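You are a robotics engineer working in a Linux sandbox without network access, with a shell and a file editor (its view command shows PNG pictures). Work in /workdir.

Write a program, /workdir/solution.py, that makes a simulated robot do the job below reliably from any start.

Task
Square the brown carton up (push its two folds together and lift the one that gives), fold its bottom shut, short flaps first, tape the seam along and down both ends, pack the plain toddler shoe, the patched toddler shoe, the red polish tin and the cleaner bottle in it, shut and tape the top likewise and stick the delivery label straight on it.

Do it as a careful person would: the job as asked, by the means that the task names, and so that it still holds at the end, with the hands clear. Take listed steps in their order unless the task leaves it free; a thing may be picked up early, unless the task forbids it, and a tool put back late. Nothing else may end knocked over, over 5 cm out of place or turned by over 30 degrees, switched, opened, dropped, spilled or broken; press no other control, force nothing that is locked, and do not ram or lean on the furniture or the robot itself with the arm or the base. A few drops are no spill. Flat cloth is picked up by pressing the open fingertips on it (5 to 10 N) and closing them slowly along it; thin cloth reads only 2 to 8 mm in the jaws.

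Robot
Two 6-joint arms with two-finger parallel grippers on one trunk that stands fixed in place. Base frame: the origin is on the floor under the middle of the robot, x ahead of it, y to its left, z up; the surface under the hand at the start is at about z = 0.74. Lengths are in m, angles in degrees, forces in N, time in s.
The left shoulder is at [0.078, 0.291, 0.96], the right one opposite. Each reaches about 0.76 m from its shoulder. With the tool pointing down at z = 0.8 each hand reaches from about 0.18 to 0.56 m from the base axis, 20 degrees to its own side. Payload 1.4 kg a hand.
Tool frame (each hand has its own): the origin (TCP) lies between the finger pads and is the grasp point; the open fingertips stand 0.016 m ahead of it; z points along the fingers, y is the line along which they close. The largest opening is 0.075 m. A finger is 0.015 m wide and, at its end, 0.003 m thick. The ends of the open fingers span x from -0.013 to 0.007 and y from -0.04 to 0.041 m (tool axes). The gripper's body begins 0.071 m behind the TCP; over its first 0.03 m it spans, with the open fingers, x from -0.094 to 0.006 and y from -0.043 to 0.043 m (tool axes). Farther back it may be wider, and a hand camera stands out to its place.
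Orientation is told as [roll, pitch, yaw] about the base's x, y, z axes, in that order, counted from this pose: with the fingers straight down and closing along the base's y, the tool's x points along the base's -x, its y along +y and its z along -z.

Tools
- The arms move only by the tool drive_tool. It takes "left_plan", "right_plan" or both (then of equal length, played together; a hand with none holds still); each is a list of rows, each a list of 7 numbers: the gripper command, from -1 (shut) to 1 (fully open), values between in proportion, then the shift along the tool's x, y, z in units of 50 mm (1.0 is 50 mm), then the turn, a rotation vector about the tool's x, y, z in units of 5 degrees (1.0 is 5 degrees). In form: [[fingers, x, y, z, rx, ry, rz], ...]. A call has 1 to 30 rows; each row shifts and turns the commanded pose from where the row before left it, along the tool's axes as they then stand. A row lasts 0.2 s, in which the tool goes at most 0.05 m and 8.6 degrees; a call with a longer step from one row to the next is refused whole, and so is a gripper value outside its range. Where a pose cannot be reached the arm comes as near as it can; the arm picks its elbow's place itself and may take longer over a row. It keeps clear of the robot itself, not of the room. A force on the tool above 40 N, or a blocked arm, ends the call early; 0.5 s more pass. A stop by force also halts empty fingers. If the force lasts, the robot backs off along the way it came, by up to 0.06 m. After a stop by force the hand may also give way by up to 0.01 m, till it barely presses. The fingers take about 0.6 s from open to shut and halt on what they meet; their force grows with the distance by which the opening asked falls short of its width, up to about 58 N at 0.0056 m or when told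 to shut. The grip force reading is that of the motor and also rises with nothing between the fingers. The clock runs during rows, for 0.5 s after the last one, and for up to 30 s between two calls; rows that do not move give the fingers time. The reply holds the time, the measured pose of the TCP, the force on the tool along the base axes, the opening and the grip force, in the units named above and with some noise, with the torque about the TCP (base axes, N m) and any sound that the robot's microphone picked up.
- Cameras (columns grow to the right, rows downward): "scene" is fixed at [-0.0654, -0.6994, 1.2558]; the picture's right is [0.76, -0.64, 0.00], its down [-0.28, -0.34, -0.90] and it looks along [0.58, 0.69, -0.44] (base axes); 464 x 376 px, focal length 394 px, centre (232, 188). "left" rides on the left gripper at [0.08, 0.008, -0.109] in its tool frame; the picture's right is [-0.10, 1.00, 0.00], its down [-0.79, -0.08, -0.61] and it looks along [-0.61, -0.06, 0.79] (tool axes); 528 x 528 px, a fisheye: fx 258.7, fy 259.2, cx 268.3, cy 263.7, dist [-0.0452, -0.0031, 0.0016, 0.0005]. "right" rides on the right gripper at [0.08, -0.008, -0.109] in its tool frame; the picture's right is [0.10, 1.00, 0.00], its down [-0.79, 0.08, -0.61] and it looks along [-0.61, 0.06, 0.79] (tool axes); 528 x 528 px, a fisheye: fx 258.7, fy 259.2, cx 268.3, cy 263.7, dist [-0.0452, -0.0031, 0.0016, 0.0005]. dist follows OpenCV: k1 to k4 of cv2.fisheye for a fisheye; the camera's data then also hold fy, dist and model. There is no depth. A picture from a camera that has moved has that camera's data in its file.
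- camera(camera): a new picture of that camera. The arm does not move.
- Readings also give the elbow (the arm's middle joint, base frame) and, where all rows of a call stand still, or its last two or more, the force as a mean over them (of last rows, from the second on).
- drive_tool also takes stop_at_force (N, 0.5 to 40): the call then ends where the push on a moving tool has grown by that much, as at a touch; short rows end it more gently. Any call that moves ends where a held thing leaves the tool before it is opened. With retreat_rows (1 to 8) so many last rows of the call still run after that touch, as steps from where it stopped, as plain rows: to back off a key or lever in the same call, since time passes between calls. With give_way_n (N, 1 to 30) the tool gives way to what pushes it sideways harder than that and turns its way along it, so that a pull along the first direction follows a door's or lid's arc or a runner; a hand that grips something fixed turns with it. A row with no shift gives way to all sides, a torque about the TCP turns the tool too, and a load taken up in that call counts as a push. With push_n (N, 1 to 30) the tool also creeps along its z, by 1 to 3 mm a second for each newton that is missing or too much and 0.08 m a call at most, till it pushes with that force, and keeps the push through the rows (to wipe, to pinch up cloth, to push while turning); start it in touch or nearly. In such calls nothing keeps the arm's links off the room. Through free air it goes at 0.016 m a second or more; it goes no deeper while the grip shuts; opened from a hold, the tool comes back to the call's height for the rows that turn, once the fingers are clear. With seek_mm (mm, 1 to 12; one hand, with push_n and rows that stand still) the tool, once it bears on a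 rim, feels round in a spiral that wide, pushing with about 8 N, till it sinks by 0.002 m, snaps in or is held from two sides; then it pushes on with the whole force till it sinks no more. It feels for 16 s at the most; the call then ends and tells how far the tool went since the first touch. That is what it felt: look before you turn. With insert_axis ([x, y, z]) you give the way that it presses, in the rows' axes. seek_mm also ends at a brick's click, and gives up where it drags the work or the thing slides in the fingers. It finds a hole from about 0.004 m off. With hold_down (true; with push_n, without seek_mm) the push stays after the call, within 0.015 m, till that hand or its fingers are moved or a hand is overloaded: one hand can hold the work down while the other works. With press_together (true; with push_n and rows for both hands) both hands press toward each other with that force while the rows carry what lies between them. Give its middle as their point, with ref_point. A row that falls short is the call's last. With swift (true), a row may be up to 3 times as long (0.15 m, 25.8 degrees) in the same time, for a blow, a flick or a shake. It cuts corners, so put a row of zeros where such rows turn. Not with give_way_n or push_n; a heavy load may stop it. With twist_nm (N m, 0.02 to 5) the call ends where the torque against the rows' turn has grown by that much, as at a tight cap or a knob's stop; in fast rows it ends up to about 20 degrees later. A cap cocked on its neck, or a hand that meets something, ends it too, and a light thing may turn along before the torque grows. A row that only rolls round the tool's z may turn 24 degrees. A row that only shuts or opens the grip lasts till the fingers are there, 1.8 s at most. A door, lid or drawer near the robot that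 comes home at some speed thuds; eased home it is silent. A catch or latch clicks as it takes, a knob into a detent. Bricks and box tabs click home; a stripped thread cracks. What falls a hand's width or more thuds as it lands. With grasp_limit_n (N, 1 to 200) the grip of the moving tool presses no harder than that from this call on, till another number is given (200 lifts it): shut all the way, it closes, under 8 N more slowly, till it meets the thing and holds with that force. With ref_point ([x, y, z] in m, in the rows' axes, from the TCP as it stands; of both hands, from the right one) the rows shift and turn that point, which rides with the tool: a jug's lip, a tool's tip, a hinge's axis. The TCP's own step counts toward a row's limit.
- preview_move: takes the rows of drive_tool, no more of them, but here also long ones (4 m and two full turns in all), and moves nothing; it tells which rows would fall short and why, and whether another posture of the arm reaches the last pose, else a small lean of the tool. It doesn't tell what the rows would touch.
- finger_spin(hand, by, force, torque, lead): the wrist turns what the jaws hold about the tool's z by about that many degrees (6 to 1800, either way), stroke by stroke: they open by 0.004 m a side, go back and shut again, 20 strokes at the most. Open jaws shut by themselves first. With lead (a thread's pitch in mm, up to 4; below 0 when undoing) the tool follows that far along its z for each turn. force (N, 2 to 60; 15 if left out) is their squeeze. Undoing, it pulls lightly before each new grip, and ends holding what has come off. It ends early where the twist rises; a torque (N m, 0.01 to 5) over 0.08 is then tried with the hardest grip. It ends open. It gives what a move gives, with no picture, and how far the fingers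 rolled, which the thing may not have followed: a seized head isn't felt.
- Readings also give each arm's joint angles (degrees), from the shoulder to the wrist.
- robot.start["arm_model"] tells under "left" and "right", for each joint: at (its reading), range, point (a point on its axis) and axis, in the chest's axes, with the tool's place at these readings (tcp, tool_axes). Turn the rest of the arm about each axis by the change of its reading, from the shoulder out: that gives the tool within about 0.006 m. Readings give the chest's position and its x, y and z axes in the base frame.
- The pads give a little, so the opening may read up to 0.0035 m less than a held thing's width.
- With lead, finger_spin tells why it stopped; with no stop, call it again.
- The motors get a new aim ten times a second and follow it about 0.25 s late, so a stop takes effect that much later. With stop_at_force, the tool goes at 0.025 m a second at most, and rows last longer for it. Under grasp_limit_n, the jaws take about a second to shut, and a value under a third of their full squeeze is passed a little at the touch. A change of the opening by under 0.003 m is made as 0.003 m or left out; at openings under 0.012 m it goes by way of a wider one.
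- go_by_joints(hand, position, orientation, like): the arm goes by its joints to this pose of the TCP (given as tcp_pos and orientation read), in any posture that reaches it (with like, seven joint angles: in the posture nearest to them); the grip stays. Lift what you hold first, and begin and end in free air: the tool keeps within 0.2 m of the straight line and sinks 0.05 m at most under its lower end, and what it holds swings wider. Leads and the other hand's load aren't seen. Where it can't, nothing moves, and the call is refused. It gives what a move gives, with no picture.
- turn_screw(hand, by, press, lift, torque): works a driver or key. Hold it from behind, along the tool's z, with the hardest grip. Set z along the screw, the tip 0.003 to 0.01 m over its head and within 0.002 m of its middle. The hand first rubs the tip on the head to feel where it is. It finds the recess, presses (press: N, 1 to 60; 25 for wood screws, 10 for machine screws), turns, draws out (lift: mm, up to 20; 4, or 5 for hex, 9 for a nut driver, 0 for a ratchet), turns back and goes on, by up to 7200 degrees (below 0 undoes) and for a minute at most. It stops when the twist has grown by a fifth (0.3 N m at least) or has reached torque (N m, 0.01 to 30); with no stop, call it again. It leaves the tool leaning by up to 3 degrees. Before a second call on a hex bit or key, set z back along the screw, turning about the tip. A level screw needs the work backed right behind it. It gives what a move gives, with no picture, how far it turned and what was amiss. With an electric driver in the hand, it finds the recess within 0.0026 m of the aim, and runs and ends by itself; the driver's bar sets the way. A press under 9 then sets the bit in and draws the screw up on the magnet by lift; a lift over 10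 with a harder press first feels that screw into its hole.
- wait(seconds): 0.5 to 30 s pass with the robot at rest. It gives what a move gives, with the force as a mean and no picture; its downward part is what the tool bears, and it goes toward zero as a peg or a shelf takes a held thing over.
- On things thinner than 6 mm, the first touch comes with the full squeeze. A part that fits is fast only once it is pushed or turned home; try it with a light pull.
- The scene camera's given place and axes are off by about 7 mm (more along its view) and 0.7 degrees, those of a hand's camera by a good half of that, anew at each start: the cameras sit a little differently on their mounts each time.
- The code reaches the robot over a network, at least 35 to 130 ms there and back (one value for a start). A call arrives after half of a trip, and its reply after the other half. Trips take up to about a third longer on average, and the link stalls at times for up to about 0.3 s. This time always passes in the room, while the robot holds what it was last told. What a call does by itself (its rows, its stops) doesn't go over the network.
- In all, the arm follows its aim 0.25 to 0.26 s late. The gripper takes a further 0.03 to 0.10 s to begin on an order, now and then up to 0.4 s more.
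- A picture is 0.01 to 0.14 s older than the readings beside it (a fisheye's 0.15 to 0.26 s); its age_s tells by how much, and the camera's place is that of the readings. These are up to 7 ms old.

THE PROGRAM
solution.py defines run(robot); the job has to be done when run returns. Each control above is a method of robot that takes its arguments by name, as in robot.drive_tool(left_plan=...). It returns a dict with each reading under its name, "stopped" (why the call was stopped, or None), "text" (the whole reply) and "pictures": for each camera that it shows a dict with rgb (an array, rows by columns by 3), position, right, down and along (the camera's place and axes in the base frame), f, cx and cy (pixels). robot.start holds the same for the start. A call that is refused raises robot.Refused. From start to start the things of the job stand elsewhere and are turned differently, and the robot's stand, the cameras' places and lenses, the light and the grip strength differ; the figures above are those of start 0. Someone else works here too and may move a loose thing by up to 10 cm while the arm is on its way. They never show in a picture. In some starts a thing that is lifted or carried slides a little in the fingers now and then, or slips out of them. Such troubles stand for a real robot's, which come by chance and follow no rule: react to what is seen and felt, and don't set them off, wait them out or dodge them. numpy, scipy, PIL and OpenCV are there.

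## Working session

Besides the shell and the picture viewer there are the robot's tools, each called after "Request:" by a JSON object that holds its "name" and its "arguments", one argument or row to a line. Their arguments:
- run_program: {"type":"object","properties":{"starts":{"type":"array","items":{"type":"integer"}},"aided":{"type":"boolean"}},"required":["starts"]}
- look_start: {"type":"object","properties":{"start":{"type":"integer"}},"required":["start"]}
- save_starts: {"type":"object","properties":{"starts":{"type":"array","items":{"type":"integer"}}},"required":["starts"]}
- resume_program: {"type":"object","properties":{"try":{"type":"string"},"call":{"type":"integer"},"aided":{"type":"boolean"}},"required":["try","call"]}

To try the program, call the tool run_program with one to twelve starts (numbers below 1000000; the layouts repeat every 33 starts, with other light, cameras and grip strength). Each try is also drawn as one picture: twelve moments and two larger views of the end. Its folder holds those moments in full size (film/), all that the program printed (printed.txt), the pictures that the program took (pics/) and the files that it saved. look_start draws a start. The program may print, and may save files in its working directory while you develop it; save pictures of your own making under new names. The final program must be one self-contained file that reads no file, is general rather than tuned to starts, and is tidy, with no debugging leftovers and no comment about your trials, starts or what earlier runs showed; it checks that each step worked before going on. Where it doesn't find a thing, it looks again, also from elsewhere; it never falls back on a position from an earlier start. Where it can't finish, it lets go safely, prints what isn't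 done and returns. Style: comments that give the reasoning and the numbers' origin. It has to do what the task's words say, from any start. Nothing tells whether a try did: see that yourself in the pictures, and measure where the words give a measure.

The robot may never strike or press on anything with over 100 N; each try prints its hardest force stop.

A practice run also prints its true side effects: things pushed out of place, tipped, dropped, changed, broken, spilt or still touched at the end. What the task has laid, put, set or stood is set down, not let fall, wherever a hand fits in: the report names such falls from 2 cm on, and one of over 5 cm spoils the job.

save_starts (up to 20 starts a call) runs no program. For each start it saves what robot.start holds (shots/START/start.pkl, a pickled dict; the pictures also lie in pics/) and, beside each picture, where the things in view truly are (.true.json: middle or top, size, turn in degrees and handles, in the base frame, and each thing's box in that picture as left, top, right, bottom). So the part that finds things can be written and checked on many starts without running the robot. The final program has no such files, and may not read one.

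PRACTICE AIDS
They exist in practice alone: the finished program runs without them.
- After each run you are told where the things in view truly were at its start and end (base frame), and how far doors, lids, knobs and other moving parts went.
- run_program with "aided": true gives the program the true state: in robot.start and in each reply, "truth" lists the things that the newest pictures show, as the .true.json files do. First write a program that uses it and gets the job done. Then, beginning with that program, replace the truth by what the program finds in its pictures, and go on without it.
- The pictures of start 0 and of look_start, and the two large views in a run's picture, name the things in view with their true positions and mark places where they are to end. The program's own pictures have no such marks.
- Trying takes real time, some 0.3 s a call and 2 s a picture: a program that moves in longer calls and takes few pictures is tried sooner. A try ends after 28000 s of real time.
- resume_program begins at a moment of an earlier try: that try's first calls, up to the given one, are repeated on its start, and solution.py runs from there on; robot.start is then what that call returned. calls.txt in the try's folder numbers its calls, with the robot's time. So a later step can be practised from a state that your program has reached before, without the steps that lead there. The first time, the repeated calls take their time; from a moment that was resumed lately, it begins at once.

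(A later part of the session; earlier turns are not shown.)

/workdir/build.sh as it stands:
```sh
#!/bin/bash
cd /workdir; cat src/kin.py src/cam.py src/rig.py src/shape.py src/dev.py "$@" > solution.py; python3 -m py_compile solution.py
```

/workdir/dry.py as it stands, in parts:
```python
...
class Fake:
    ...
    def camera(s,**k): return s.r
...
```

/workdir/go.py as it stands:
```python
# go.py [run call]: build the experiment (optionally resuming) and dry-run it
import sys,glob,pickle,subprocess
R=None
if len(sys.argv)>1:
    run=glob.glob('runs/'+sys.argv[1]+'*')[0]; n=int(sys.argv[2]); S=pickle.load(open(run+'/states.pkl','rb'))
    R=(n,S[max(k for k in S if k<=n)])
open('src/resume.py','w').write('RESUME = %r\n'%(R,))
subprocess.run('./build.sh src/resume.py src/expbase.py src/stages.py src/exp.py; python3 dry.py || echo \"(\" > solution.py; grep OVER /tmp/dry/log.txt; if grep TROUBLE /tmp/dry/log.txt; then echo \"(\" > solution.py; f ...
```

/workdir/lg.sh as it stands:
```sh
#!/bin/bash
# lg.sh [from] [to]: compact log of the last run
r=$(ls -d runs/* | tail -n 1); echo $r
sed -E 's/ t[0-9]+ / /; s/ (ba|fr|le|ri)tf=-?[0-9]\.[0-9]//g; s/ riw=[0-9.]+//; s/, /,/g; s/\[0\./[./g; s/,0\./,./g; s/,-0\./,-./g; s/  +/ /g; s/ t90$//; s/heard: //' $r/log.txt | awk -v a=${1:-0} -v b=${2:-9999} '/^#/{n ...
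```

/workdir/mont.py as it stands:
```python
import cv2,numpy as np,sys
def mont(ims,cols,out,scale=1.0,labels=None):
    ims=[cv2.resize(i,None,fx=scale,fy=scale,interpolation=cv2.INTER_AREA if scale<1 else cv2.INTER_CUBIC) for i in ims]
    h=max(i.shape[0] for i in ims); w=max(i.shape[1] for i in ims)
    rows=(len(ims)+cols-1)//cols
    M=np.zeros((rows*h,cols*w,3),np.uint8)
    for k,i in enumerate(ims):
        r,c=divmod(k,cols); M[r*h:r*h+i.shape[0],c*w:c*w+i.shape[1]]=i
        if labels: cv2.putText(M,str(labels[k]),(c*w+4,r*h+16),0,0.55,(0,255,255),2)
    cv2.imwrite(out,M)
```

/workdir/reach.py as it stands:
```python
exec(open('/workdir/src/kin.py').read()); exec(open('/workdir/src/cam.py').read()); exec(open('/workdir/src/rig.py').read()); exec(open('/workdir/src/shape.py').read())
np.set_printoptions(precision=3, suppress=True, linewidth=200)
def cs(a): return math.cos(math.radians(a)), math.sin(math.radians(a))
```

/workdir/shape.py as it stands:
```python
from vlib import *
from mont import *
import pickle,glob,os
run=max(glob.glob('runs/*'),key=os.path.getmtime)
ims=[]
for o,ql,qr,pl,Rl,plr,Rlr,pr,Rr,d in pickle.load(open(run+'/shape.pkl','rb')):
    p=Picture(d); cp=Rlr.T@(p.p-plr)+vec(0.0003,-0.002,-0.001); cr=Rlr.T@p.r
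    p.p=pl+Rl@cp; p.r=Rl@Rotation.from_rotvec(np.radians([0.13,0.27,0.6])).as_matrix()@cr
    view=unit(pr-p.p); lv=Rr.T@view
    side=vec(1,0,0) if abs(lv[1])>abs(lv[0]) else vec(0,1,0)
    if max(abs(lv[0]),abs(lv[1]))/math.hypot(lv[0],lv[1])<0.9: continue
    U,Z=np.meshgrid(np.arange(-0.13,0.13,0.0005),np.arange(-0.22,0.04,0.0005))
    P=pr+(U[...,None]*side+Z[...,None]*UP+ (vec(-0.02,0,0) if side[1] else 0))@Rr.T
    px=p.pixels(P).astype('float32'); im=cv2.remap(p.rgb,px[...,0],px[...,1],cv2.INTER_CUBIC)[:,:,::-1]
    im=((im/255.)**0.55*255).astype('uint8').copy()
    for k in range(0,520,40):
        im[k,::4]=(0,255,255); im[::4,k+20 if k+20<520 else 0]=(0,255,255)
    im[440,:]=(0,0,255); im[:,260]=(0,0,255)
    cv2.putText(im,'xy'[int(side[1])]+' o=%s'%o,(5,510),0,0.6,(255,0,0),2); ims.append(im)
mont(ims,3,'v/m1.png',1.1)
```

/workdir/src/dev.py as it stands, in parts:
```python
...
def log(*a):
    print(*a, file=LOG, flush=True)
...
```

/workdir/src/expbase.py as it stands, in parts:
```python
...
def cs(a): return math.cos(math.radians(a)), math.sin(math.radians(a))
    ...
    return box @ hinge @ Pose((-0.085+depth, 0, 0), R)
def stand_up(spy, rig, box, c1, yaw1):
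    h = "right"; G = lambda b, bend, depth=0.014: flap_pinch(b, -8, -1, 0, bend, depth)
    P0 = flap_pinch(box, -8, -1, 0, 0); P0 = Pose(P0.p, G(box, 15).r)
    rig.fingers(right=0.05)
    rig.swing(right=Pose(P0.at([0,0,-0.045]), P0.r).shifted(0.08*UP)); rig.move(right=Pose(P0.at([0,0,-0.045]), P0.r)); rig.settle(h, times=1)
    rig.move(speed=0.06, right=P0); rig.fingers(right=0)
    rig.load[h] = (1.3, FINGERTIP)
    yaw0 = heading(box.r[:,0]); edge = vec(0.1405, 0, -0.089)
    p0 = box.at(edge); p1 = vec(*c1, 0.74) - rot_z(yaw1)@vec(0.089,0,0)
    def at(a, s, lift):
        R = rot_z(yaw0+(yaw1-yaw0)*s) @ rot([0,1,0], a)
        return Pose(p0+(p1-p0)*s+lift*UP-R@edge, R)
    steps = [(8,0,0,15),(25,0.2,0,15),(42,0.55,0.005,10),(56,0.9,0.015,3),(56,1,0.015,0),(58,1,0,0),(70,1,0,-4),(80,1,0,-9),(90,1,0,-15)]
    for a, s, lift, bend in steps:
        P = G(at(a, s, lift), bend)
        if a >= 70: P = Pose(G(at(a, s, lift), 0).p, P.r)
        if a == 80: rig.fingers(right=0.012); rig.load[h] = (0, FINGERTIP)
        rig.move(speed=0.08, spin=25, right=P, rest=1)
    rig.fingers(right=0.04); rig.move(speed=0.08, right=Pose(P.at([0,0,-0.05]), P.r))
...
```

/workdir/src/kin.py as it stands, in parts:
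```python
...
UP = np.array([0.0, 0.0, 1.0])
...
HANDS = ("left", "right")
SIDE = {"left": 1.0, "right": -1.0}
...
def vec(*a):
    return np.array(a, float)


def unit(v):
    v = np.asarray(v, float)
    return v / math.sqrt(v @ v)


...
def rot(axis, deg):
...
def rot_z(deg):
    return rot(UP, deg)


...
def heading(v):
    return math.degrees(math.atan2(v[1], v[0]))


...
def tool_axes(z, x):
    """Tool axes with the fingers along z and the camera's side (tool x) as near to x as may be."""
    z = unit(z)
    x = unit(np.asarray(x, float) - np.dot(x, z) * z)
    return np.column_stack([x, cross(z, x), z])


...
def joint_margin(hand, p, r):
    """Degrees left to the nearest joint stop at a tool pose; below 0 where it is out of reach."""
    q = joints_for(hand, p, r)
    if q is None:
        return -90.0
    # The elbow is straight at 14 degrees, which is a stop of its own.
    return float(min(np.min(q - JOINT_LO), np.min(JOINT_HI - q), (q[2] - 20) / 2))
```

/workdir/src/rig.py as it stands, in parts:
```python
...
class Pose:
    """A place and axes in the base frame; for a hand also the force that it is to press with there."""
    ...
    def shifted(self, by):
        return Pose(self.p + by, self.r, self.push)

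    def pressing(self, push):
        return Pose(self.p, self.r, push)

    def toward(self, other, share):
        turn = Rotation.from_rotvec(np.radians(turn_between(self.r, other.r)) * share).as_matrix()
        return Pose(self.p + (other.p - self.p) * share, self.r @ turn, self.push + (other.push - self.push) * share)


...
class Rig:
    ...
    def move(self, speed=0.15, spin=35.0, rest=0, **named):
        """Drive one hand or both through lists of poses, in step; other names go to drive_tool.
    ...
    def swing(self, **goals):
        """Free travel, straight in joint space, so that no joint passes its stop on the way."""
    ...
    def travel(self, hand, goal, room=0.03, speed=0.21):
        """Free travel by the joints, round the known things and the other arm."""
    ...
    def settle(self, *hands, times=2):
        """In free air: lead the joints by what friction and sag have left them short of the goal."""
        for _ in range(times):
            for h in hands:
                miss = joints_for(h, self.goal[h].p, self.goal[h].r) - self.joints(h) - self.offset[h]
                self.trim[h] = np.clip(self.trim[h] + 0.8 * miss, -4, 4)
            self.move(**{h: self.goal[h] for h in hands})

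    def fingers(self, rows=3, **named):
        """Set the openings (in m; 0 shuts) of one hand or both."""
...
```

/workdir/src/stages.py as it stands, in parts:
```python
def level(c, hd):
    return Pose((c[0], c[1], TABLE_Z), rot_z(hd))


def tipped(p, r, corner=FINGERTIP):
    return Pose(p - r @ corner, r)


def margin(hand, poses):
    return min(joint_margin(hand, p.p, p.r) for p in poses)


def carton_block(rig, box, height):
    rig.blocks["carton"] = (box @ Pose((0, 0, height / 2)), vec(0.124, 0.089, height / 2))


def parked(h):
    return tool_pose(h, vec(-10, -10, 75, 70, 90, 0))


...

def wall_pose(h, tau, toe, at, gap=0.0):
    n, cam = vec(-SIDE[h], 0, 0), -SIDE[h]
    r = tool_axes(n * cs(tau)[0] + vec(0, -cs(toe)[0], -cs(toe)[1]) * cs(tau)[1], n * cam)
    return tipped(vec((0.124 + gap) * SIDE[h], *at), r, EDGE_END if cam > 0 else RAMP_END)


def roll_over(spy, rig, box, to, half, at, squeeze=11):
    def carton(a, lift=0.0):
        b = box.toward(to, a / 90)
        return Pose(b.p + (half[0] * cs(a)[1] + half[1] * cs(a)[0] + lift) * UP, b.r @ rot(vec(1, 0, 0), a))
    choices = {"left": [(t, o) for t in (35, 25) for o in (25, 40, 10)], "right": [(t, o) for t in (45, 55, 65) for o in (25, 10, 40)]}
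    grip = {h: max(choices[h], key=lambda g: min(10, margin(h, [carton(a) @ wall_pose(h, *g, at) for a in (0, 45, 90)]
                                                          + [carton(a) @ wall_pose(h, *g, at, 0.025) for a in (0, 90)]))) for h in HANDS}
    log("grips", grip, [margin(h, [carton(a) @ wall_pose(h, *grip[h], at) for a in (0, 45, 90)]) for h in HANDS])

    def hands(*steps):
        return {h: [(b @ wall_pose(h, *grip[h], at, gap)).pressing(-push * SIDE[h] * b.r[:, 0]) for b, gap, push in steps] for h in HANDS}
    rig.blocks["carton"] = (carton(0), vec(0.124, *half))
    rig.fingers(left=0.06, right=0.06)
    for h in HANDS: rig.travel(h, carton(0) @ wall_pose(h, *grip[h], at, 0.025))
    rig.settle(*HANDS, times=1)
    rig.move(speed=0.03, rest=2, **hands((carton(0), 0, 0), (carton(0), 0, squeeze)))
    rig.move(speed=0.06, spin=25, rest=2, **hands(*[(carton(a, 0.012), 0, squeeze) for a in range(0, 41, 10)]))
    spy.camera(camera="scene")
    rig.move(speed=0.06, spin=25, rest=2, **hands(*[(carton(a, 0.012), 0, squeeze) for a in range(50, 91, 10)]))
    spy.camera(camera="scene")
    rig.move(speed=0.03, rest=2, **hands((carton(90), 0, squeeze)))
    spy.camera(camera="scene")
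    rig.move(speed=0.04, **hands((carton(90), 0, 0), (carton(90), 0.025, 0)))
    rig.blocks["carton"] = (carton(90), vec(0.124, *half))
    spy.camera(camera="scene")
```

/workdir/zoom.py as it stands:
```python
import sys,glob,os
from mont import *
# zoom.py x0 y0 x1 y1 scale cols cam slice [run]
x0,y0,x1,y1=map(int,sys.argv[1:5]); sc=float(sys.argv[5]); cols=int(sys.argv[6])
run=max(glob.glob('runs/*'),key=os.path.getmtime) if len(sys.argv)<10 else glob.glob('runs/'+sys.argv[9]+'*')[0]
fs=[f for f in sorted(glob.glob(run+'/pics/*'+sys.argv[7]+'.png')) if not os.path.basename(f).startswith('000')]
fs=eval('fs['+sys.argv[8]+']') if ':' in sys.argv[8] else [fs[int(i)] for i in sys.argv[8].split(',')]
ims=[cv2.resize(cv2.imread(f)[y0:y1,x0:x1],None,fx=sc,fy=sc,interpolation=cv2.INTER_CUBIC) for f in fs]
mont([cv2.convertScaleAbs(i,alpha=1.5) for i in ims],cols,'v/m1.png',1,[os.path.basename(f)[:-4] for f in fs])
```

```bash
cd /workdir && W=250 ./lg.sh | sed -E 's/ (babf|frbf|lebf|ribf|lew)=[0-9.]+//g' | grep -B1 '\^\^'
```

```text
#209 L[.473,.011,.906] F[1,6,-3] o60 e[9,7,-3] R[.433,-.266,.909] F[-1,-4,-4] o60 e[2,-7,-3] C[.37,-.116,.9] y-97
 ^^ 5
--
#212 L[.472,.011,.905] F[1,8,-2] o60 e[16,16,-8] R[.43,-.263,.909] F[-1,-9,-3] o60 e[4,-9,-5] C[.37,-.114,.899] y-97
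 ^^ 11
--
#215 L[.472,.009,.905] F[5,14,-4] o60 e[25,23,-14] R[.429,-.262,.909] F[-2,-14,-4] o60 e[7,-13,-8] C[.37,-.114,.899] y-98
 ^^ 18
--
#223 L[.466,-.026,.971] F[0,0,-2] o71 e[4,3,-7] R[.445,-.234,.974] F[0,-2,-2] o70 e[0,-5,-2] C[.37,-.119,.902] y-97 t92
 ^^ 2
--
#226 L[.466,-.027,.974] F[-1,3,-2] o71 e[4,5,-7] R[.445,-.234,.972] F[0,-2,-2] o70 e[1,-9,-6] C[.37,-.12,.9] y-97 t91
 ^^ 4
--
#229 L[.464,-.029,.972] F[1,5,-3] o71 e[4,11,-14] R[.444,-.232,.973] F[1,-6,-1] o70 e[1,-14,-8] C[.369,-.121,.899] y-97
 ^^ 8
```

```bash
cd /workdir
python3 - <<'E'
s=open('src/stages.py').read()
a=s.index("def roll_over")
s=s[:a]+'''def turn_over(spy, rig, box, squeeze=12):
    tau = {"left": 32, "right": 40}

    def hands(*steps):
        return {h: [(b @ wall_pose(h, tau[h], toe, (0, z), gap)).pressing(-push * SIDE[h] * b.r[:, 0]) for b, z, toe, gap, push in steps] for h in HANDS}

    def go(*steps, speed=0.06):
        log("   margins", [round(margin(h, p)) for h, p in hands(*steps).items()])
        rig.move(speed=speed, spin=25, rest=2, **hands(*steps))
    b = box @ Pose((0, 0.012, 0)); z = 0.092
    carton_block(rig, box, 0.199)
    rig.fingers(left=0, right=0)
    for h, p in hands((b, z, 25, 0.025, 0)).items(): rig.travel(h, p[0])
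    rig.settle(*HANDS, times=1)
    go((b, z, 25, 0, 0), (b, z, 25, 0, squeeze), speed=0.03)
    mid = level((0.36, -0.13), 85)
    for far in (0.101, 0.107):
        start = mid @ Pose((0, -0.04, 0))
        go((start, z, 20, 0, squeeze)); spy.camera(camera="scene")
        def at(a, lift):
            ahead = np.interp(a, [0, 70], [0.04, 0]) if a <= 70 else (z * cs(a)[1] - far * cs(a)[0]) - (z * cs(70)[1] - far * cs(70)[0])
            return mid @ Pose((0, -ahead, 0)), z * cs(a)[0] + far * cs(a)[1] + lift, min(20 + a, 90), 0, squeeze
        go(*[at(a, 0.008) for a in range(0, 41, 10)]); spy.camera(camera="scene")
        go(*[at(a, 0.008) for a in range(50, 71, 10)]); spy.camera(camera="scene")
        go(at(80, 0.004), at(90, 0), speed=0.04); spy.camera(camera="scene")
        b, z = at(90, 0)[:2]
    go((b, z, 90, 0, 0), (b, z, 90, 0.025, 0), speed=0.04)
    carton_block(rig, b, 0.199)
'''
open('src/stages.py','w').write(s)
E
cat > src/exp.py <<'E'
def exp(spy, rig):
    turn_over(spy, rig, level((0.455,-0.131), 83))
    for h in HANDS: rig.travel(h, parked(h))
    spy.camera(camera="scene")
E
python3 go.py 053 231; grep -E 'margins' /tmp/dry/log.txt; tail -n1 runs/053_start0/log.txt | cut -c1-50
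```

```text
dry ok 16
OVER 4.0
   margins [16, 25]
   margins [-1, 19]
   margins [1, 19]
   margins [37, 33]
   margins [36, 35]
   margins [1, 19]
   margins [3, 19]
   margins [37, 31]
   margins [35, 33]
   margins [34, 30]
#231 t551 L[0.469, 0.0, 0.952] F[5, -4, 0] o70 e[3
```

```bash
cd /workdir && sed -i 's/wall_pose(h, tau\[h\], toe, (0, z), gap)/wall_pose(h, tau[h], toe + (12 if h == "left" else 0), (0, z), gap)/' src/stages.py && python3 go.py 053 231; grep -E 'margins' /tmp/dry/log.txt | tr '\n' ' '
```

```text
dry ok 16
   margins [34, 25]    margins [16, 19]    margins [18, 19]    margins [32, 33]    margins [31, 35]    margins [18, 19]    margins [20, 19]    margins [32, 31]    margins [31, 33]    margins [30, 30] 
```

Request:
{"name": "resume_program", "arguments": {
  "try": "runs/053_start0",
  "call": 231,
  "aided": true
}}

```text
start 0: the program ran to its end; ended at 595 s after 25 calls; force stops 0; side effects: none; picture: runs/054_start0/film.png
truly, at the start (base frame, m): plain toddler shoe middle [0.385, 0.166, 0.761], turned -88.0 degrees; brown carton inside top [0.426, -0.129, 0.828], turned -95.0 degrees; patched toddler shoe middle [0.385, 0.074, 0.761], turned -91.0 degrees; red polish tin middle [0.431, 0.267, 0.752], turned 167.0 degrees; cleaner bottle middle [0.687, 0.007, 0.784], turned 69.0 degrees; delivery label middle [0.565, 0.185, 0.815], turned -90.0 degrees; brown carton left bottom flap middle [0.384, -0.089, 0.749], turned to 0.0 degrees (shut 90.0, open 0.0); brown carton front bottom flap middle [0.377, -0.124, 0.742], turned to 0.0 degrees (shut 90.0, open 0.0); brown carton left wall middle [0.479, -0.098, 0.749], turned to 2.0 degrees (shut 90.0, open 0.0); brown carton back bottom flap middle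 [0.361, -0.293, 0.752], turned to 0.0 degrees (shut 90.0, open 0.0); brown carton right bottom flap middle [0.362, -0.328, 0.745], turned to -0.0 degrees (shut 90.0, open 0.0); label feeder middle [0.591, 0.185, 0.777], turned -90.0 degrees; brown carton back wall middle [0.459, -0.302, 0.752], turned to 178.0 degrees (shut 90.0, open 0.0); brown carton left top flap middle [0.573, -0.107, 0.749], turned to 0.0 degrees (shut 90.0, open 0.0); brown carton right wall middle [0.456, -0.337, 0.745], turned to 2.0 degrees (shut 90.0, open 0.0); brown carton front top flap middle [0.574, -0.142, 0.742], turned to 0.0 degrees (shut 90.0, open 0.0)
truly, at the end (base frame, m): brown carton middle [0.346, -0.124, 0.881], turned -98.0 degrees; plain toddler shoe middle [0.385, 0.166, 0.761], turned -88.0 degrees; brown carton inside top [0.432, -0.136, 0.931], turned -98.0 degrees; patched toddler shoe middle [0.385, 0.074, 0.761], turned -91.0 degrees; red polish tin middle [0.431, 0.267, 0.752], turned 167.0 degrees; cleaner bottle middle [0.687, 0.007, 0.784], turned 69.0 degrees; delivery label middle [0.565, 0.185, 0.815], turned -90.0 degrees; brown carton right bottom flap middle [0.42, -0.21, 0.933], turned to 89.7 degrees (shut 90.0, open 0.0); brown carton right wall middle [0.416, -0.253, 0.881], turned to 92.1 degrees (shut 90.0, open 0.0); brown carton front bottom flap middle [0.389, -0.13, 0.937], turned to 90.0 degrees (shut 90.0, open 0.0); brown carton back bottom flap middle [0.476, -0.136, 0.937], turned to 89.7 degrees (shut 90.0, open 0.0); brown carton back wall middle [0.519, -0.142, 0.881], turned to 87.9 degrees (shut 90.0, open 0.0); brown carton left bottom flap middle [0.445, -0.055, 0.932], turned to 92.1 degrees (shut 90.0, open 0.0); brown carton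 right top flap middle [0.416, -0.253, 0.787], turned to 0.9 degrees (shut 90.0, open 0.0)
truly, parts that move: brown carton left bottom flap turns from 90 (shut) to 0 (open) degrees: 0 at the start, 0 to 92.2 on the way, 92.1 at the end; brown carton front bottom flap turns from 90 (shut) to 0 (open) degrees: 0 at the start, 0 to 90.1 on the way, 90 at the end; brown carton left wall turns from 90 (shut) to 0 (open) degrees: 2 at the start, 2 to 92.1 on the way, 92.1 at the end; brown carton back bottom flap turns from 90 (shut) to 0 (open) degrees: 0 at the start, 0 to 89.8 on the way, 89.7 at the end; brown carton right bottom flap turns from 90 (shut) to 0 (open) degrees: -0 at the start, -0 to 89.9 on the way, 89.7 at the end; brown carton back wall turns from 90 (shut) to 0 (open) degrees: 178 at the start, 87.9 to 178 on the way, 87.9 at the end; brown carton left top flap turns from 90 (shut) to 0 (open) degrees: 0 at the start, 0 to 1.4 on the way, 1.2 at the end; brown carton right wall turns from 90 (shut) to 0 (open) degrees: 2 at the start, 2 to 92.1 on the way, 92.1 at the end
```

```bash
cd /workdir && W=250 X='margins| cam ' ./lg.sh | sed -E 's/ (babf|frbf|lebf|ribf|lew)=[0-9.]+//g'; rm -f v/m1.png; python3 zoom.py 60 40 400 340 0.8 5 scene -9:
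```

```text
runs/054_start0
#232 L[.47,-.002,.956] F[1,0,1] o0 e[3,-2,0] R[.442,-.262,.953] F[0,0,0] o0 e[-2,-4,0] C[.371,-.119,.881] y-97
#233 L[.47,.039,.839] F[2,-1,-1] o0 e[4,2,0] C[.373,-.119,.881] y-97
#234 R[.414,-.289,.844] F[2,0,-1] o0 e[-2,1,1] C[.396,-.116,.881] y-96
#235 L[.467,.037,.838] F[1,0,3] o0 e[3,2,0] R[.417,-.291,.843] F[-1,2,2] o0 e[-1,-1,1] C[.396,-.116,.881] y-96
#236 L[.46,.008,.839] F[3,10,-2] o0 e[14,15,-10] R[.418,-.264,.844] F[0,-10,-1] o0 e[6,-10,-3] C[.402,-.12,.881] y-99
#237 L[.41,.004,.838] F[2,7,2] o0 e[12,14,-13] R[.38,-.271,.843] F[-2,-7,0] o0 e[8,-11,-2] C[.363,-.126,.882] y-98
#239 L[.398,.005,.89] F[-1,9,-1] o0 e[10,15,-15] R[.368,-.27,.9] F[-2,-7,0] o0 e[3,-10,-5] C[.355,-.126,.881] y-97
#241 L[.382,.006,.876] F[-4,9,0] o0 e[4,13,-13] R[.358,-.27,.889] F[-4,-8,1] o0 e[0,-10,-6] C[.355,-.126,.882] y-97
#243 L[.42,.002,.842] F[-3,8,0] o0 e[3,14,-13] R[.395,-.273,.854] F[-2,-7,1] o0 e[-2,-10,-8] C[.354,-.126,.881] y-97
#245 L[.41,.004,.848] F[2,9,2] o0 e[12,14,-12] R[.38,-.271,.85] F[-1,-7,2] o0 e[7,-11,-4] C[.354,-.126,.881] y-97
#247 L[.398,.005,.901] F[-2,11,1] o0 e[11,15,-14] R[.366,-.27,.91] F[-2,-8,0] o0 e[2,-9,-5] C[.347,-.125,.881] y-98
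#249 L[.382,.006,.885] F[-4,9,0] o0 e[5,14,-13] R[.358,-.269,.897] F[0,-9,0] o0 e[0,-9,-7] C[.347,-.125,.882] y-98
#251 L[.425,.002,.85] F[-4,9,0] o0 e[6,14,-12] R[.398,-.272,.86] F[-4,-8,1] o0 e[-2,-10,-7] C[.346,-.124,.881] y-98
#253 L[.425,.031,.845] F[1,-1,-2] o0 e[3,1,-3] R[.398,-.3,.858] F[-1,2,1] o0 e[-2,-2,2] C[.346,-.124,.881] y-98
#254 L[.37,.355,1.181] F[2,0,4] o0 e[3,-1,-1] C[.346,-.124,.881] y-98
#255 R[.373,-.355,1.183] F[0,0,-2] o0 e[1,-5,-1] C[.346,-.124,.881] y-98
```

View /workdir/v/m1.png

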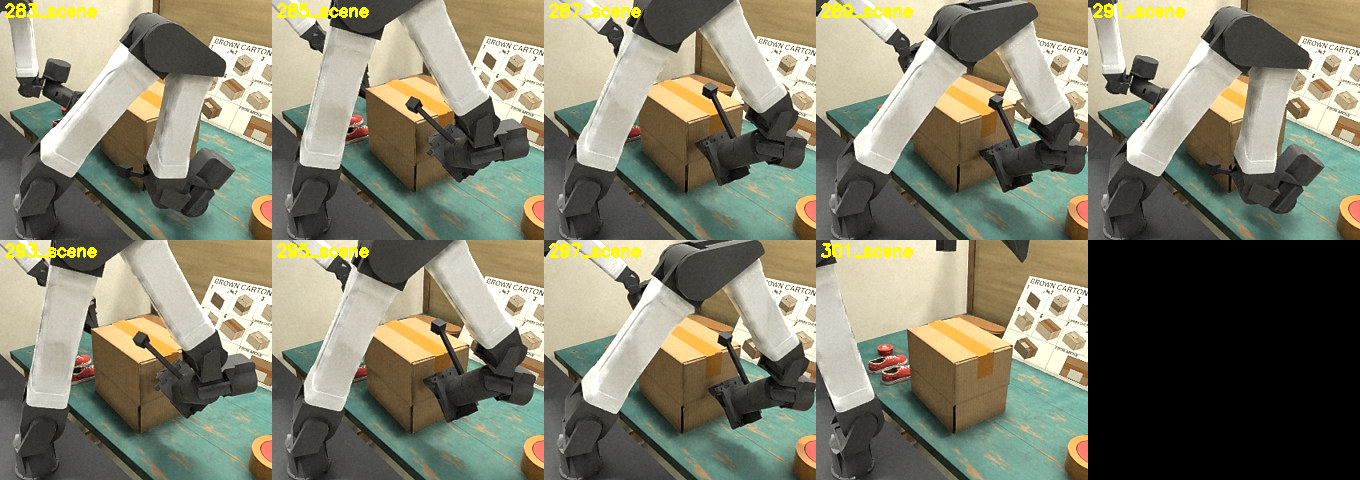

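```bash
cd /workdir && cat > src/exp.py <<'E'
def exp(spy, rig):
    box = level((0.432,-0.136), 82).shifted(0.14*UP)
    rig.blocks["carton"] = (box.shifted(-0.04*UP), vec(0.124, 0.089, 0.0995))
    def trial(name, G, opening, N):
        log(name, [margin(h,[box@G(h,0), box@G(h,0.025)]) for h in HANDS])
        rig.fingers(left=opening, right=opening)
        for h in HANDS: rig.travel(h, box @ G(h, 0.025), speed=0.12)
        rig.settle(*HANDS, times=1)
        def hands(*steps): return {h: [(box @ Pose((0,0,z), rot(vec(1,0,0),a)) @ G(h, gap)).pressing(-N * SIDE[h] * box.r[:, 0]) for gap, N, z, a in steps] for h in HANDS}
        for speed in (0.02, 0.08):
            rig.move(speed=0.03, rest=1, **hands((0,0,0,0),(0,N,0,0)))
            rig.move(speed=speed, rest=3, **hands((0,N,0.035,0))); log("   ^^", name, speed)
            if speed > 0.05:
                for a, spin in ((10,5),(20,25),(0,10)):
                    rig.move(spin=spin, rest=3, **hands((0,N,0.035,a))); log("   ^^", a, spin)
            rig.move(speed=0.03, **hands((0,N,0.002,0),(0,0,0,0)))
        rig.move(speed=0.04, **hands((0.025,0,0,0)))
    trial("closed", lambda h,gap: wall_pose(h, 32 if h=="left" else 40, 35, (0,0), gap), 0, 12)
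    trial("open", lambda h,gap: wall_pose(h, 30 if h=="left" else 35, 35, (0,0), gap), 0.06, 12)
    def straddle(h, gap):
        n = vec(-SIDE[h],0,0); z = unit(n*0.8-UP+vec(0,-0.6,0)); r = tool_axes(z, vec(0,1,0))
        tip = min((vec(x,y,0.016) for x in (0.001,-0.008) for y in (0.0375,-0.0375)), key=lambda c: (r@c)[2] - 0.3*(r@c)@n)
        return tipped(vec((0.124+gap)*SIDE[h],0,0.059-0.02), r, tip)
    trial("pad", straddle, 0.075, 8)
E
python3 go.py 054 256; grep -E '^(closed|open|pad)' /tmp/dry/log.txt
```

```text
dry ok 43
closed [39.79238013712671, 23.631158386122273]
open [39.63262181371378, 19.171079457728545]
pad [35.613009267842564, 48.86247355496141]
```

Request:
{"name": "resume_program", "arguments": {
  "try": "runs/054_start0",
  "call": 256,
  "aided": true
}}

```text
start 0: the program ran to its end; ended at 703 s after 43 calls; force stops 0; side effects: none; picture: runs/055_start0/film.png
truly, at the start (base frame, m): plain toddler shoe middle [0.385, 0.166, 0.761], turned -88.0 degrees; brown carton inside top [0.426, -0.129, 0.828], turned -95.0 degrees; patched toddler shoe middle [0.385, 0.074, 0.761], turned -91.0 degrees; red polish tin middle [0.431, 0.267, 0.752], turned 167.0 degrees; cleaner bottle middle [0.687, 0.007, 0.784], turned 69.0 degrees; delivery label middle [0.565, 0.185, 0.815], turned -90.0 degrees; brown carton left bottom flap middle [0.384, -0.089, 0.749], turned to 0.0 degrees (shut 90.0, open 0.0); brown carton front bottom flap middle [0.377, -0.124, 0.742], turned to 0.0 degrees (shut 90.0, open 0.0); brown carton left wall middle [0.479, -0.098, 0.749], turned to 2.0 degrees (shut 90.0, open 0.0); brown carton back bottom flap middle [0.361, -0.293, 0.752], turned to 0.0 degrees (shut 90.0, open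 0.0); brown carton right bottom flap middle [0.362, -0.328, 0.745], turned to -0.0 degrees (shut 90.0, open 0.0); label feeder middle [0.591, 0.185, 0.777], turned -90.0 degrees; brown carton back wall middle [0.459, -0.302, 0.752], turned to 178.0 degrees (shut 90.0, open 0.0); brown carton left top flap middle [0.573, -0.107, 0.749], turned to 0.0 degrees (shut 90.0, open 0.0); brown carton right wall middle [0.456, -0.337, 0.745], turned to 2.0 degrees (shut 90.0, open 0.0); brown carton front top flap middle [0.574, -0.142, 0.742], turned to 0.0 degrees (shut 90.0, open 0.0)
truly, at the end (base frame, m): brown carton middle [0.362, -0.12, 0.881], turned -102.0 degrees; plain toddler shoe middle [0.385, 0.166, 0.761], turned -88.0 degrees; brown carton inside top [0.447, -0.138, 0.931], turned -102.0 degrees; patched toddler shoe middle [0.385, 0.074, 0.761], turned -91.0 degrees; red polish tin middle [0.431, 0.267, 0.752], turned 167.0 degrees; cleaner bottle middle [0.687, 0.007, 0.784], turned 69.0 degrees; delivery label middle [0.565, 0.185, 0.815], turned -90.0 degrees; brown carton right bottom flap middle [0.429, -0.212, 0.933], turned to 89.7 degrees (shut 90.0, open 0.0); brown carton left bottom flap middle [0.466, -0.059, 0.932], turned to 91.9 degrees (shut 90.0, open 0.0); brown carton right wall middle [0.422, -0.254, 0.881], turned to 92.1 degrees (shut 90.0, open 0.0); brown carton left wall middle [0.474, -0.016, 0.881], turned to 92.1 degrees (shut 90.0, open 0.0); brown carton front bottom flap middle [0.405, -0.129, 0.937], turned to 89.9 degrees (shut 90.0, open 0.0); brown carton back bottom flap middle [0.491, -0.141, 0.937], turned to 89.5 degrees (shut 90.0, open 0.0); brown carton left top flap middle [0.474, -0.017, 0.787], turned to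 1.2 degrees (shut 90.0, open 0.0); brown carton right top flap middle [0.422, -0.254, 0.787], turned to 0.8 degrees (shut 90.0, open 0.0); brown carton front top flap middle [0.362, -0.12, 0.783], turned to -0.5 degrees (shut 90.0, open 0.0)
truly, parts that move: brown carton left bottom flap turns from 90 (shut) to 0 (open) degrees: 0 at the start, 0 to 92.2 on the way, 91.9 at the end; brown carton front bottom flap turns from 90 (shut) to 0 (open) degrees: 0 at the start, 0 to 90.1 on the way, 89.9 at the end; brown carton left wall turns from 90 (shut) to 0 (open) degrees: 2 at the start, 2 to 92.1 on the way, 92.1 at the end; brown carton back bottom flap turns from 90 (shut) to 0 (open) degrees: 0 at the start, 0 to 89.7 on the way, 89.5 at the end; brown carton right bottom flap turns from 90 (shut) to 0 (open) degrees: -0 at the start, -0 to 89.8 on the way, 89.7 at the end; brown carton back wall turns from 90 (shut) to 0 (open) degrees: 178 at the start, 178 to 178 on the way, 178 at the end; brown carton left top flap turns from 90 (shut) to 0 (open) degrees: 0 at the start, 0 to 1.4 on the way, 1.2 at the end; brown carton right wall turns from 90 (shut) to 0 (open) degrees: 2 at the start, 2 to 92.1 on the way, 92.1 at the end
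```

```bash
cd /workdir && W=250 ./lg.sh | sed -E 's/ (babf|frbf|lebf|ribf|lew)=[0-9.]+//g' | grep -B1 '\^\^' | grep -v '^--' | paste - -
```

```text
#262 L[.451,.002,.92] F[2,11,-2] o0 e[16,15,-12] R[.408,-.27,.928] F[-2,-8,-2] o0 e[6,-12,-7] C[.346,-.119,.881] y-99	 ^^ closed 0.02
#265 L[.45,.002,.922] F[1,9,-4] o0 e[16,15,-10] R[.406,-.271,.928] F[0,-6,-4] o0 e[4,-12,-7] C[.346,-.118,.881] y-100	 ^^ closed 0.08
#266 L[.454,.001,.919] F[0,9,-2] o0 e[17,15,-14] R[.41,-.271,.931] F[-3,-7,1] o0 e[4,-12,-5] C[.345,-.117,.881] y-101	 ^^ 10 5
#267 L[.456,.001,.922] F[-2,10,0] o0 e[16,16,-13] R[.414,-.272,.931] F[-4,-7,1] o0 e[4,-12,-5] C[.345,-.117,.881] y-100	 ^^ 20 25
#268 L[.451,.001,.92] F[1,10,2] o0 e[17,14,-12] R[.409,-.271,.928] F[-1,-9,2] o0 e[7,-13,-6] C[.345,-.118,.881] y-100	 ^^ 0 10
#276 L[.45,.002,.919] F[2,10,-3] o60 e[12,12,-15] R[.408,-.271,.925] F[-1,-9,-2] o60 e[5,-10,-7] C[.354,-.117,.883] y-101	 ^^ open 0.02
#279 L[.454,.003,.919] F[1,9,-3] o60 e[16,13,-15] R[.405,-.269,.929] F[-1,-7,-3] o60 e[2,-9,-3] C[.355,-.115,.882] y-102	 ^^ open 0.08
#280 L[.455,.002,.922] F[1,10,-2] o60 e[15,12,-14] R[.41,-.27,.928] F[-3,-8,2] o60 e[4,-9,-5] C[.355,-.117,.881] y-101	 ^^ 10 5
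#281 L[.456,.002,.924] F[-2,9,0] o60 e[13,13,-13] R[.412,-.271,.927] F[-3,-6,1] o60 e[2,-9,-6] C[.356,-.117,.881] y-101	 ^^ 20 25
#282 L[.452,.002,.922] F[2,11,3] o60 e[14,12,-12] R[.409,-.271,.923] F[-3,-8,0] o60 e[6,-10,-9] C[.355,-.119,.881] y-101	 ^^ 0 10
#291 L[.444,-.036,.99] F[1,7,-2] o75 e[4,10,-16] R[.416,-.235,.994] F[0,-6,-3] o75 e[1,-14,-8] C[.356,-.12,.93] y-102 t103	 ^^ pad 0.02
#294 L[.443,-.036,.989] F[1,6,-3] o75 e[4,9,-16] R[.415,-.235,.992] F[0,-6,-3] o75 e[1,-14,-10] C[.356,-.119,.935] y-103 t106	 ^^ pad 0.08
#295 L[.459,-.038,.992] F[0,5,1] o75 e[5,10,-13] R[.43,-.237,.993] F[-5,-4,-2] o75 e[0,-15,-8] C[.364,-.119,.949] y-103 t114	 ^^ 10 5
#296 L[.472,-.04,.989] F[1,4,0] o75 e[5,9,-12] R[.442,-.239,.988] F[-5,-3,-2] o75 e[-2,-15,-10] C[.371,-.121,.95] y-103 t116	 ^^ 20 25
#297 L[.442,-.037,.991] F[6,3,1] o75 e[3,9,-15] R[.415,-.235,.993] F[1,-6,0] o75 e[0,-15,-9] C[.356,-.12,.93] y-102 t102	 ^^ 0 10
```

```bash
cd /workdir
python3 - <<'E'
s=open('src/stages.py').read()
a=s.index("def wall_pose")
s=s[:a]+'''def tip_over(spy, rig, box, lying, squeeze=8):
    """lying: level frame under the edge that it rolls on"""
    def pad(h, gap, lean, ahead):
        n = vec(-SIDE[h], 0, 0); r = tool_axes(n * lean - UP + vec(0, -ahead, 0), vec(0, 1, 0))
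        corner = vec(-0.008, -0.0375 * SIDE[h] * np.sign(r[0, 1]) * -1, 0.016)
        return tipped(vec((0.124 + gap) * SIDE[h], 0, 0), r, corner)
    far, high = 0.089 + 0.066, 0.199 - 0.022

    def at(a, lift):
        place = lying @ Pose((0, far * cs(max(a, 50))[0] - high * cs(max(a, 50))[1], 0))
        return (box @ Pose((0, 0.066, 0))).toward(place, min(a / 45, 1)).shifted((high * cs(a)[0] + far * cs(a)[1] + lift) * UP)
    way = [at(a, np.interp(a, [0, 20, 45, 55, 90], [0, 0.004, 0.008, 0, 0])) for a in (0, 10, 20, 30, 40, 45, 50, 55, 62, 70, 80, 90)]
    grip = {h: max([(l, a) for l in (0.8, 0.7) for a in (0.6, 0.9, 0.3)], key=lambda g: min(12, margin(h, [b @ pad(h, gap, *g) for b in way[::2]+way[-1:] for gap in (0, 0.025)]))) for h in HANDS}
    log("grip", grip, [[round(margin(h, [b @ pad(h, 0, *grip[h])])) for b in way] for h in HANDS], [pad(h,0,*grip[h]).p for h in HANDS])

    def go(*steps, speed=0.05):
        rig.move(speed=speed, spin=25, rest=2, **{h: [(b @ pad(h, gap, *grip[h])).pressing(-push * SIDE[h] * b.r[:, 0]) for b, gap, push in steps] for h in HANDS})
    carton_block(rig, box, 0.199)
    rig.fingers(left=0.075, right=0.075)
    for h in HANDS: rig.travel(h, way[0] @ pad(h, 0.025, *grip[h]).shifted(0.01 * UP))
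    rig.move(speed=0.05, **{h: way[0] @ pad(h, 0.015, *grip[h]) for h in HANDS}); rig.settle(*HANDS, times=1)
    go((way[0], 0, 0), (way[0], 0, squeeze), speed=0.03)
    for part in (way[1:4], way[4:7], way[7:10], way[10:]):
        go(*[(b, 0, squeeze) for b in part]); spy.camera(camera="scene")
    go((way[-1], 0, 0), (way[-1].shifted(0.015 * UP), 0.03, 0), speed=0.04)
    rig.blocks["carton"] = (lying @ Pose((0, -0.0995, 0.089)), vec(0.124, 0.0995, 0.089))
'''
open('src/stages.py','w').write(s)
s=open('src/expbase.py').read()
s=s.replace("def stand_up(spy, rig, box, c1, yaw1):","def stand_up(spy, rig, box, c1, yaw1, foot=0.1405):").replace("edge = vec(0.1405, 0, -0.089)","edge = vec(foot, 0, -0.089)")
s=s.replace("rig.swing(right=Pose(P0.at([0,0,-0.045]), P0.r).shifted(0.08*UP)); rig.move(right=Pose(P0.at([0,0,-0.045]), P0.r)); rig.settle(h, times=1)","rig.travel(h, Pose(P0.at([0,0,-0.045]), P0.r)); rig.settle(h, times=1)")
open('src/expbase.py','w').write(s)
E
cat > src/exp.py <<'E'
def exp(spy, rig):
    tip_over(spy, rig, level((0.439,-0.167), 140), level((0.30,-0.15), 88))
    rig.travel("left", parked("left"))
    spy.camera(camera="scene")
    log([(k,v["centre"],v["yaw"],v["tilt"]) for k,v in spy.now.items() if "wall" in k or "carton" in k])
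E
python3 go.py 051 174; grep -E '^grip' /tmp/dry/log.txt
```

```text
dry ok 2
OVER 7.6
TROUBLE the right hand cannot reach [ 0.481 -0.309  0.955] [-14.5485  54.0317  39.4169  97.9599  41.3633 -57.4643]
grip {'left': (0.8, 0.3), 'right': (0.7, 0.9)} [[5, 20, 34, 40, 38, 37, 38, 37, 34, 31, 28, 25], [-1, 14, 27, 38, 46, 45, 44, 44, 46, 49, 52, 50]] [array([0.1033, 0.0114, 0.0342]), array([-0.0979,  0.0159,  0.0282])]
```

```bash
cd /workdir && cat > o8.py <<'E'
exec(open('reach.py').read())
def pad(h, gap, lean, ahead, tw):
    n = vec(-SIDE[h], 0, 0); r = rot_z(tw)@tool_axes(n * lean - UP + vec(0, -ahead, 0), vec(0, 1, 0))
    c = vec(-0.008, 0.0375 * SIDE[h] * np.sign(r[0, 1]), 0.016)
    return Pose(vec((0.124 + gap) * SIDE[h], 0, 0)-r@c, r), (r@(c*vec(1,-1,1)-c))
for hd in (125,133,140):
  b=Pose((0.43,-0.17,0.917),rot_z(hd))@Pose((0,0.066,0))
  for h in HANDS:
    R=[]
    for l in (0.7,0.85,1.0):
      for a in (0,0.3,0.6,0.9,1.2):
        for tw in (0,-15,-30):
            p=[b@pad(h,g,l,a,tw)[0] for g in (0,0.02)]
            R.append((round(min(joint_margin(h,x.p,x.r) for x in p)),l,a,tw,np.round(1000*pad(h,0,l,a,tw)[1]).tolist()))
    R.sort(reverse=True); print(hd,h,[r for r in R if r[3]==0][:2],[r for r in R if r[3]==-15][:2])
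E
python3 o8.py
```

```text
125 left [(28, 1.0, 0, 0, [-53.0, 0.0, 53.0]), (28, 0.85, 0, 0, [-57.0, 0.0, 49.0])] [(42, 1.0, 0, -15, [-51.0, 14.0, 53.0]), (40, 0.85, 0, -15, [-55.0, 15.0, 49.0])]
125 right [(32, 0.7, 1.2, 0, [61.0, -0.0, 43.0]), (22, 0.85, 1.2, 0, [57.0, 0.0, 49.0])] [(40, 0.7, 0.9, -15, [59.0, -16.0, 43.0]), (38, 0.7, 1.2, -15, [59.0, -16.0, 43.0])]
133 left [(19, 1.0, 0, 0, [-53.0, 0.0, 53.0]), (18, 0.85, 0, 0, [-57.0, 0.0, 49.0])] [(33, 1.0, 0, -15, [-51.0, 14.0, 53.0]), (33, 0.85, 0, -15, [-55.0, 15.0, 49.0])]
133 right [(18, 0.7, 1.2, 0, [61.0, -0.0, 43.0]), (7, 0.85, 1.2, 0, [57.0, 0.0, 49.0])] [(36, 0.7, 1.2, -15, [59.0, -16.0, 43.0]), (33, 0.85, 1.2, -15, [55.0, -15.0, 49.0])]
140 left [(10, 1.0, 0, 0, [-53.0, 0.0, 53.0]), (10, 0.85, 0, 0, [-57.0, 0.0, 49.0])] [(25, 1.0, 0, -15, [-51.0, 14.0, 53.0]), (24, 0.85, 0, -15, [-55.0, 15.0, 49.0])]
140 right [(5, 0.7, 1.2, 0, [61.0, -0.0, 43.0]), (-6, 0.7, 0.9, 0, [61.0, -0.0, 43.0])] [(34, 0.7, 1.2, -15, [59.0, -16.0, 43.0]), (24, 0.85, 1.2, -15, [55.0, -15.0, 49.0])]
```

```bash
cd /workdir && python3 - <<'E'
s=open('src/stages.py').read()
a=s.index("def tip_over")
s=s[:a]+'''def tip_over(spy, rig, box, lying, squeeze=8):
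    """lying: level frame under the edge that it rolls on"""
    def pad(h, b, gap):
        n = -SIDE[h] * b.r[:, 0]
        lean, ahead = (0.85, 0.25) if h == "left" else (0.75, 1.0)
        r = rot_z(-0.35 * (heading(b.r[:, 0]) - 90)) @ tool_axes(n * lean - UP - b.r[:, 1] * ahead, b.r[:, 1])
        corner = max((vec(x, -0.0375 * np.sign(r[:, 1] @ n), 0.016) for x in (-0.008, 0.001)), key=lambda c: r @ c @ n)
        return tipped(b.p - n * (0.124 + gap), r, corner)
    far, high = 0.089 + 0.066, 0.199 - 0.022

    def at(a, lift):
        place = lying @ Pose((0, far * cs(max(a, 50))[0] - high * cs(max(a, 50))[1], 0))
        return (box @ Pose((0, 0.066, 0))).toward(place, min(a / 45, 1)).shifted((high * cs(a)[0] + far * cs(a)[1] + lift) * UP)
    way = [at(a, np.interp(a, [0, 20, 45, 55, 90], [0, 0.004, 0.008, 0, 0])) for a in (0, 10, 20, 30, 40, 45, 50, 55, 62, 70, 80, 90)]
    log("grip", [[round(margin(h, [pad(h, b, 0)])) for b in way] for h in HANDS])

    def go(*steps, speed=0.05):
        rig.move(speed=speed, spin=25, rest=2, **{h: [pad(h, b, gap).pressing(-push * SIDE[h] * b.r[:, 0]) for b, gap, push in steps] for h in HANDS})
    carton_block(rig, box, 0.199)
    rig.fingers(left=0.075, right=0.075)
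    for h in HANDS: rig.travel(h, pad(h, way[0], 0.025).shifted(0.015 * UP))
    rig.move(speed=0.05, **{h: pad(h, way[0], 0.015) for h in HANDS}); rig.settle(*HANDS, times=1)
    go((way[0], 0, 0), (way[0], 0, squeeze), speed=0.03)
    for part in (way[1:4], way[4:7], way[7:10], way[10:]):
        go(*[(b, 0, squeeze) for b in part]); spy.camera(camera="scene")
    go((way[-1], 0, 0), (way[-1].shifted(0.015 * UP), 0.03, 0), speed=0.04)
    rig.blocks["carton"] = (lying @ Pose((0, -0.0995, 0.089)), vec(0.124, 0.0995, 0.089))
'''
open('src/stages.py','w').write(s)
E
python3 go.py 051 174; grep -E '^grip' /tmp/dry/log.txt
```

```text
grip [[25, 34, 40, 39, 37, 36, 37, 35, 32, 29, 26, 22], [28, 36, 41, 44, 49, 45, 43, 44, 46, 49, 51, 51]]Traceback (most recent call last):
  File "/workdir/dry.py", line 26, in <module>
    f=Fake(); ns['run'](f); print('dry ok',f.n)
              ~~~~~~~~~^^^
  File "/workdir/solution.py", line 551, in run
    try: exp(spy, rig)
         ~~~^^^^^^^^^^
  File "/workdir/solution.py", line 901, in exp
    log([(k,v["centre"],v["yaw"],v["tilt"]) for k,v in spy.now.items() if "wall" in k or "carton" in k])
                        ~^^^^^^^
KeyError: 'yaw'
```

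Request:
{"name": "resume_program", "arguments": {
  "try": "runs/051_start0",
  "call": 174,
  "aided": true
}}

```text
start 0: the program crashed; ended at 437 s after 0 calls; force stops 0; side effects: none; picture: runs/056_start0/film.png
truly, at the start (base frame, m): plain toddler shoe middle [0.385, 0.166, 0.761], turned -88.0 degrees; brown carton inside top [0.426, -0.129, 0.828], turned -95.0 degrees; patched toddler shoe middle [0.385, 0.074, 0.761], turned -91.0 degrees; red polish tin middle [0.431, 0.267, 0.752], turned 167.0 degrees; cleaner bottle middle [0.687, 0.007, 0.784], turned 69.0 degrees; delivery label middle [0.565, 0.185, 0.815], turned -90.0 degrees; brown carton left bottom flap middle [0.384, -0.089, 0.749], turned to 0.0 degrees (shut 90.0, open 0.0); brown carton front bottom flap middle [0.377, -0.124, 0.742], turned to 0.0 degrees (shut 90.0, open 0.0); brown carton left wall middle [0.479, -0.098, 0.749], turned to 2.0 degrees (shut 90.0, open 0.0); brown carton back bottom flap middle [0.361, -0.293, 0.752], turned to 0.0 degrees (shut 90.0, open 0.0); brown carton right bottom flap middle [0.362, -0.328, 0.745], turned to -0.0 degrees (shut 90.0, open 0.0); label feeder middle [0.591, 0.185, 0.777], turned -90.0 degrees; brown carton back wall middle [0.459, -0.302, 0.752], turned to 178.0 degrees (shut 90.0, open 0.0); brown carton left top flap middle [0.573, -0.107, 0.749], turned to 0.0 degrees (shut 90.0, open 0.0); brown carton right wall middle [0.456, -0.337, 0.745], turned to 2.0 degrees (shut 90.0, open 0.0); brown carton front top flap middle [0.574, -0.142, 0.742], turned to 0.0 degrees (shut 90.0, open 0.0)
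truly, at the end (base frame, m): brown carton middle [0.387, -0.234, 0.881], turned -40.0 degrees; plain toddler shoe middle [0.385, 0.166, 0.761], turned -88.0 degrees; patched toddler shoe middle [0.385, 0.074, 0.761], turned -91.0 degrees; red polish tin middle [0.431, 0.267, 0.752], turned 167.0 degrees; cleaner bottle middle [0.687, 0.007, 0.784], turned 69.0 degrees; delivery label middle [0.565, 0.185, 0.815], turned -90.0 degrees; brown carton left wall middle [0.348, -0.087, 0.881], turned to 92.1 degrees (shut 90.0, open 0.0); brown carton left bottom flap middle [0.382, -0.114, 0.931], turned to 93.5 degrees (shut 90.0, open 0.0); red tape gun middle [0.451, -0.549, 0.769], turned 35.0 degrees; brown carton left top flap middle [0.348, -0.088, 0.787], turned to 1.2 degrees (shut 90.0, open 0.0); brown carton back bottom flap middle [0.466, -0.131, 0.937], turned to 89.9 degrees (shut 90.0, open 0.0); cone of thread middle [0.475, -0.76, 0.796], turned -90.0 degrees; brown carton front bottom flap middle [0.415, -0.201, 0.937], turned to 90.2 degrees (shut 90.0, open 0.0); brown carton back wall middle [0.494, -0.098, 0.881], turned to 87.9 degrees (shut 90.0, open 0.0); brown carton back top flap middle [0.494, -0.098, 0.783], turned to 0.7 degrees (shut 90.0, open 0.0); brown carton front top flap middle [0.387, -0.234, 0.783], turned to 1.2 degrees (shut 90.0, open 0.0)
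truly, parts that move: brown carton left bottom flap turns from 90 (shut) to 0 (open) degrees: 0 at the start, 0 to 93.5 on the way, 93.5 at the end; brown carton front bottom flap turns from 90 (shut) to 0 (open) degrees: 0 at the start, 0 to 90.2 on the way, 90.2 at the end; brown carton left wall turns from 90 (shut) to 0 (open) degrees: 2 at the start, 2 to 92.1 on the way, 92.1 at the end; brown carton back bottom flap turns from 90 (shut) to 0 (open) degrees: 0 at the start, 0 to 89.9 on the way, 89.9 at the end; brown carton right bottom flap turns from 90 (shut) to 0 (open) degrees: -0 at the start, -0 to -0 on the way, -0 at the end; brown carton back wall turns from 90 (shut) to 0 (open) degrees: 178 at the start, 87.9 to 178 on the way, 87.9 at the end; brown carton left top flap turns from 90 (shut) to 0 (open) degrees: 0 at the start, 0 to 1.2 on the way, 1.2 at the end; brown carton right wall turns from 90 (shut) to 0 (open) degrees: 2 at the start, 2 to 2 on the way, 2 at the end
Traceback (most recent call last):
  File "solution.py", line 1
    (
    ^
SyntaxError: '(' was never closed
```

```bash
cd /workdir && W=350 X='margins| cam ' ./lg.sh | sed -E 's/ (babf|frbf|lebf|ribf|lew)=[0-9.]+//g'; rm -f v/m1.png; python3 zoom.py 60 40 400 340 0.8 5 scene -5:
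```

```text
runs/056_start0sed: can't read runs/056_start0/log.txt: No such file or directory
Traceback (most recent call last):
  File "/workdir/zoom.py", line 9, in <module>
    mont([cv2.convertScaleAbs(i,alpha=1.5) for i in ims],cols,'v/m1.png',1,[os.path.basename(f)[:-4] for f in fs])
    ~~~~^^^^^^^^^^^^^^^^^^^^^^^^^^^^^^^^^^^^^^^^^^^^^^^^^^^^^^^^^^^^^^^^^^^^^^^^^^^^^^^^^^^^^^^^^^^^^^^^^^^^^^^^^^
  File "/workdir/mont.py", line 4, in mont
    h=max(i.shape[0] for i in ims); w=max(i.shape[1] for i in ims)
ValueError: max() iterable argument is empty
```

View /workdir/v/m1.png

```text
The path /workdir/v/m1.png does not exist. Please provide a valid path.
```

```bash
cd /workdir && sed -i 's/v\["yaw"\],v\["tilt"\]/v.get("yaw"),v.get("tilt")/' src/exp.py && python3 go.py 051 174
```

```text
dry ok 12
```

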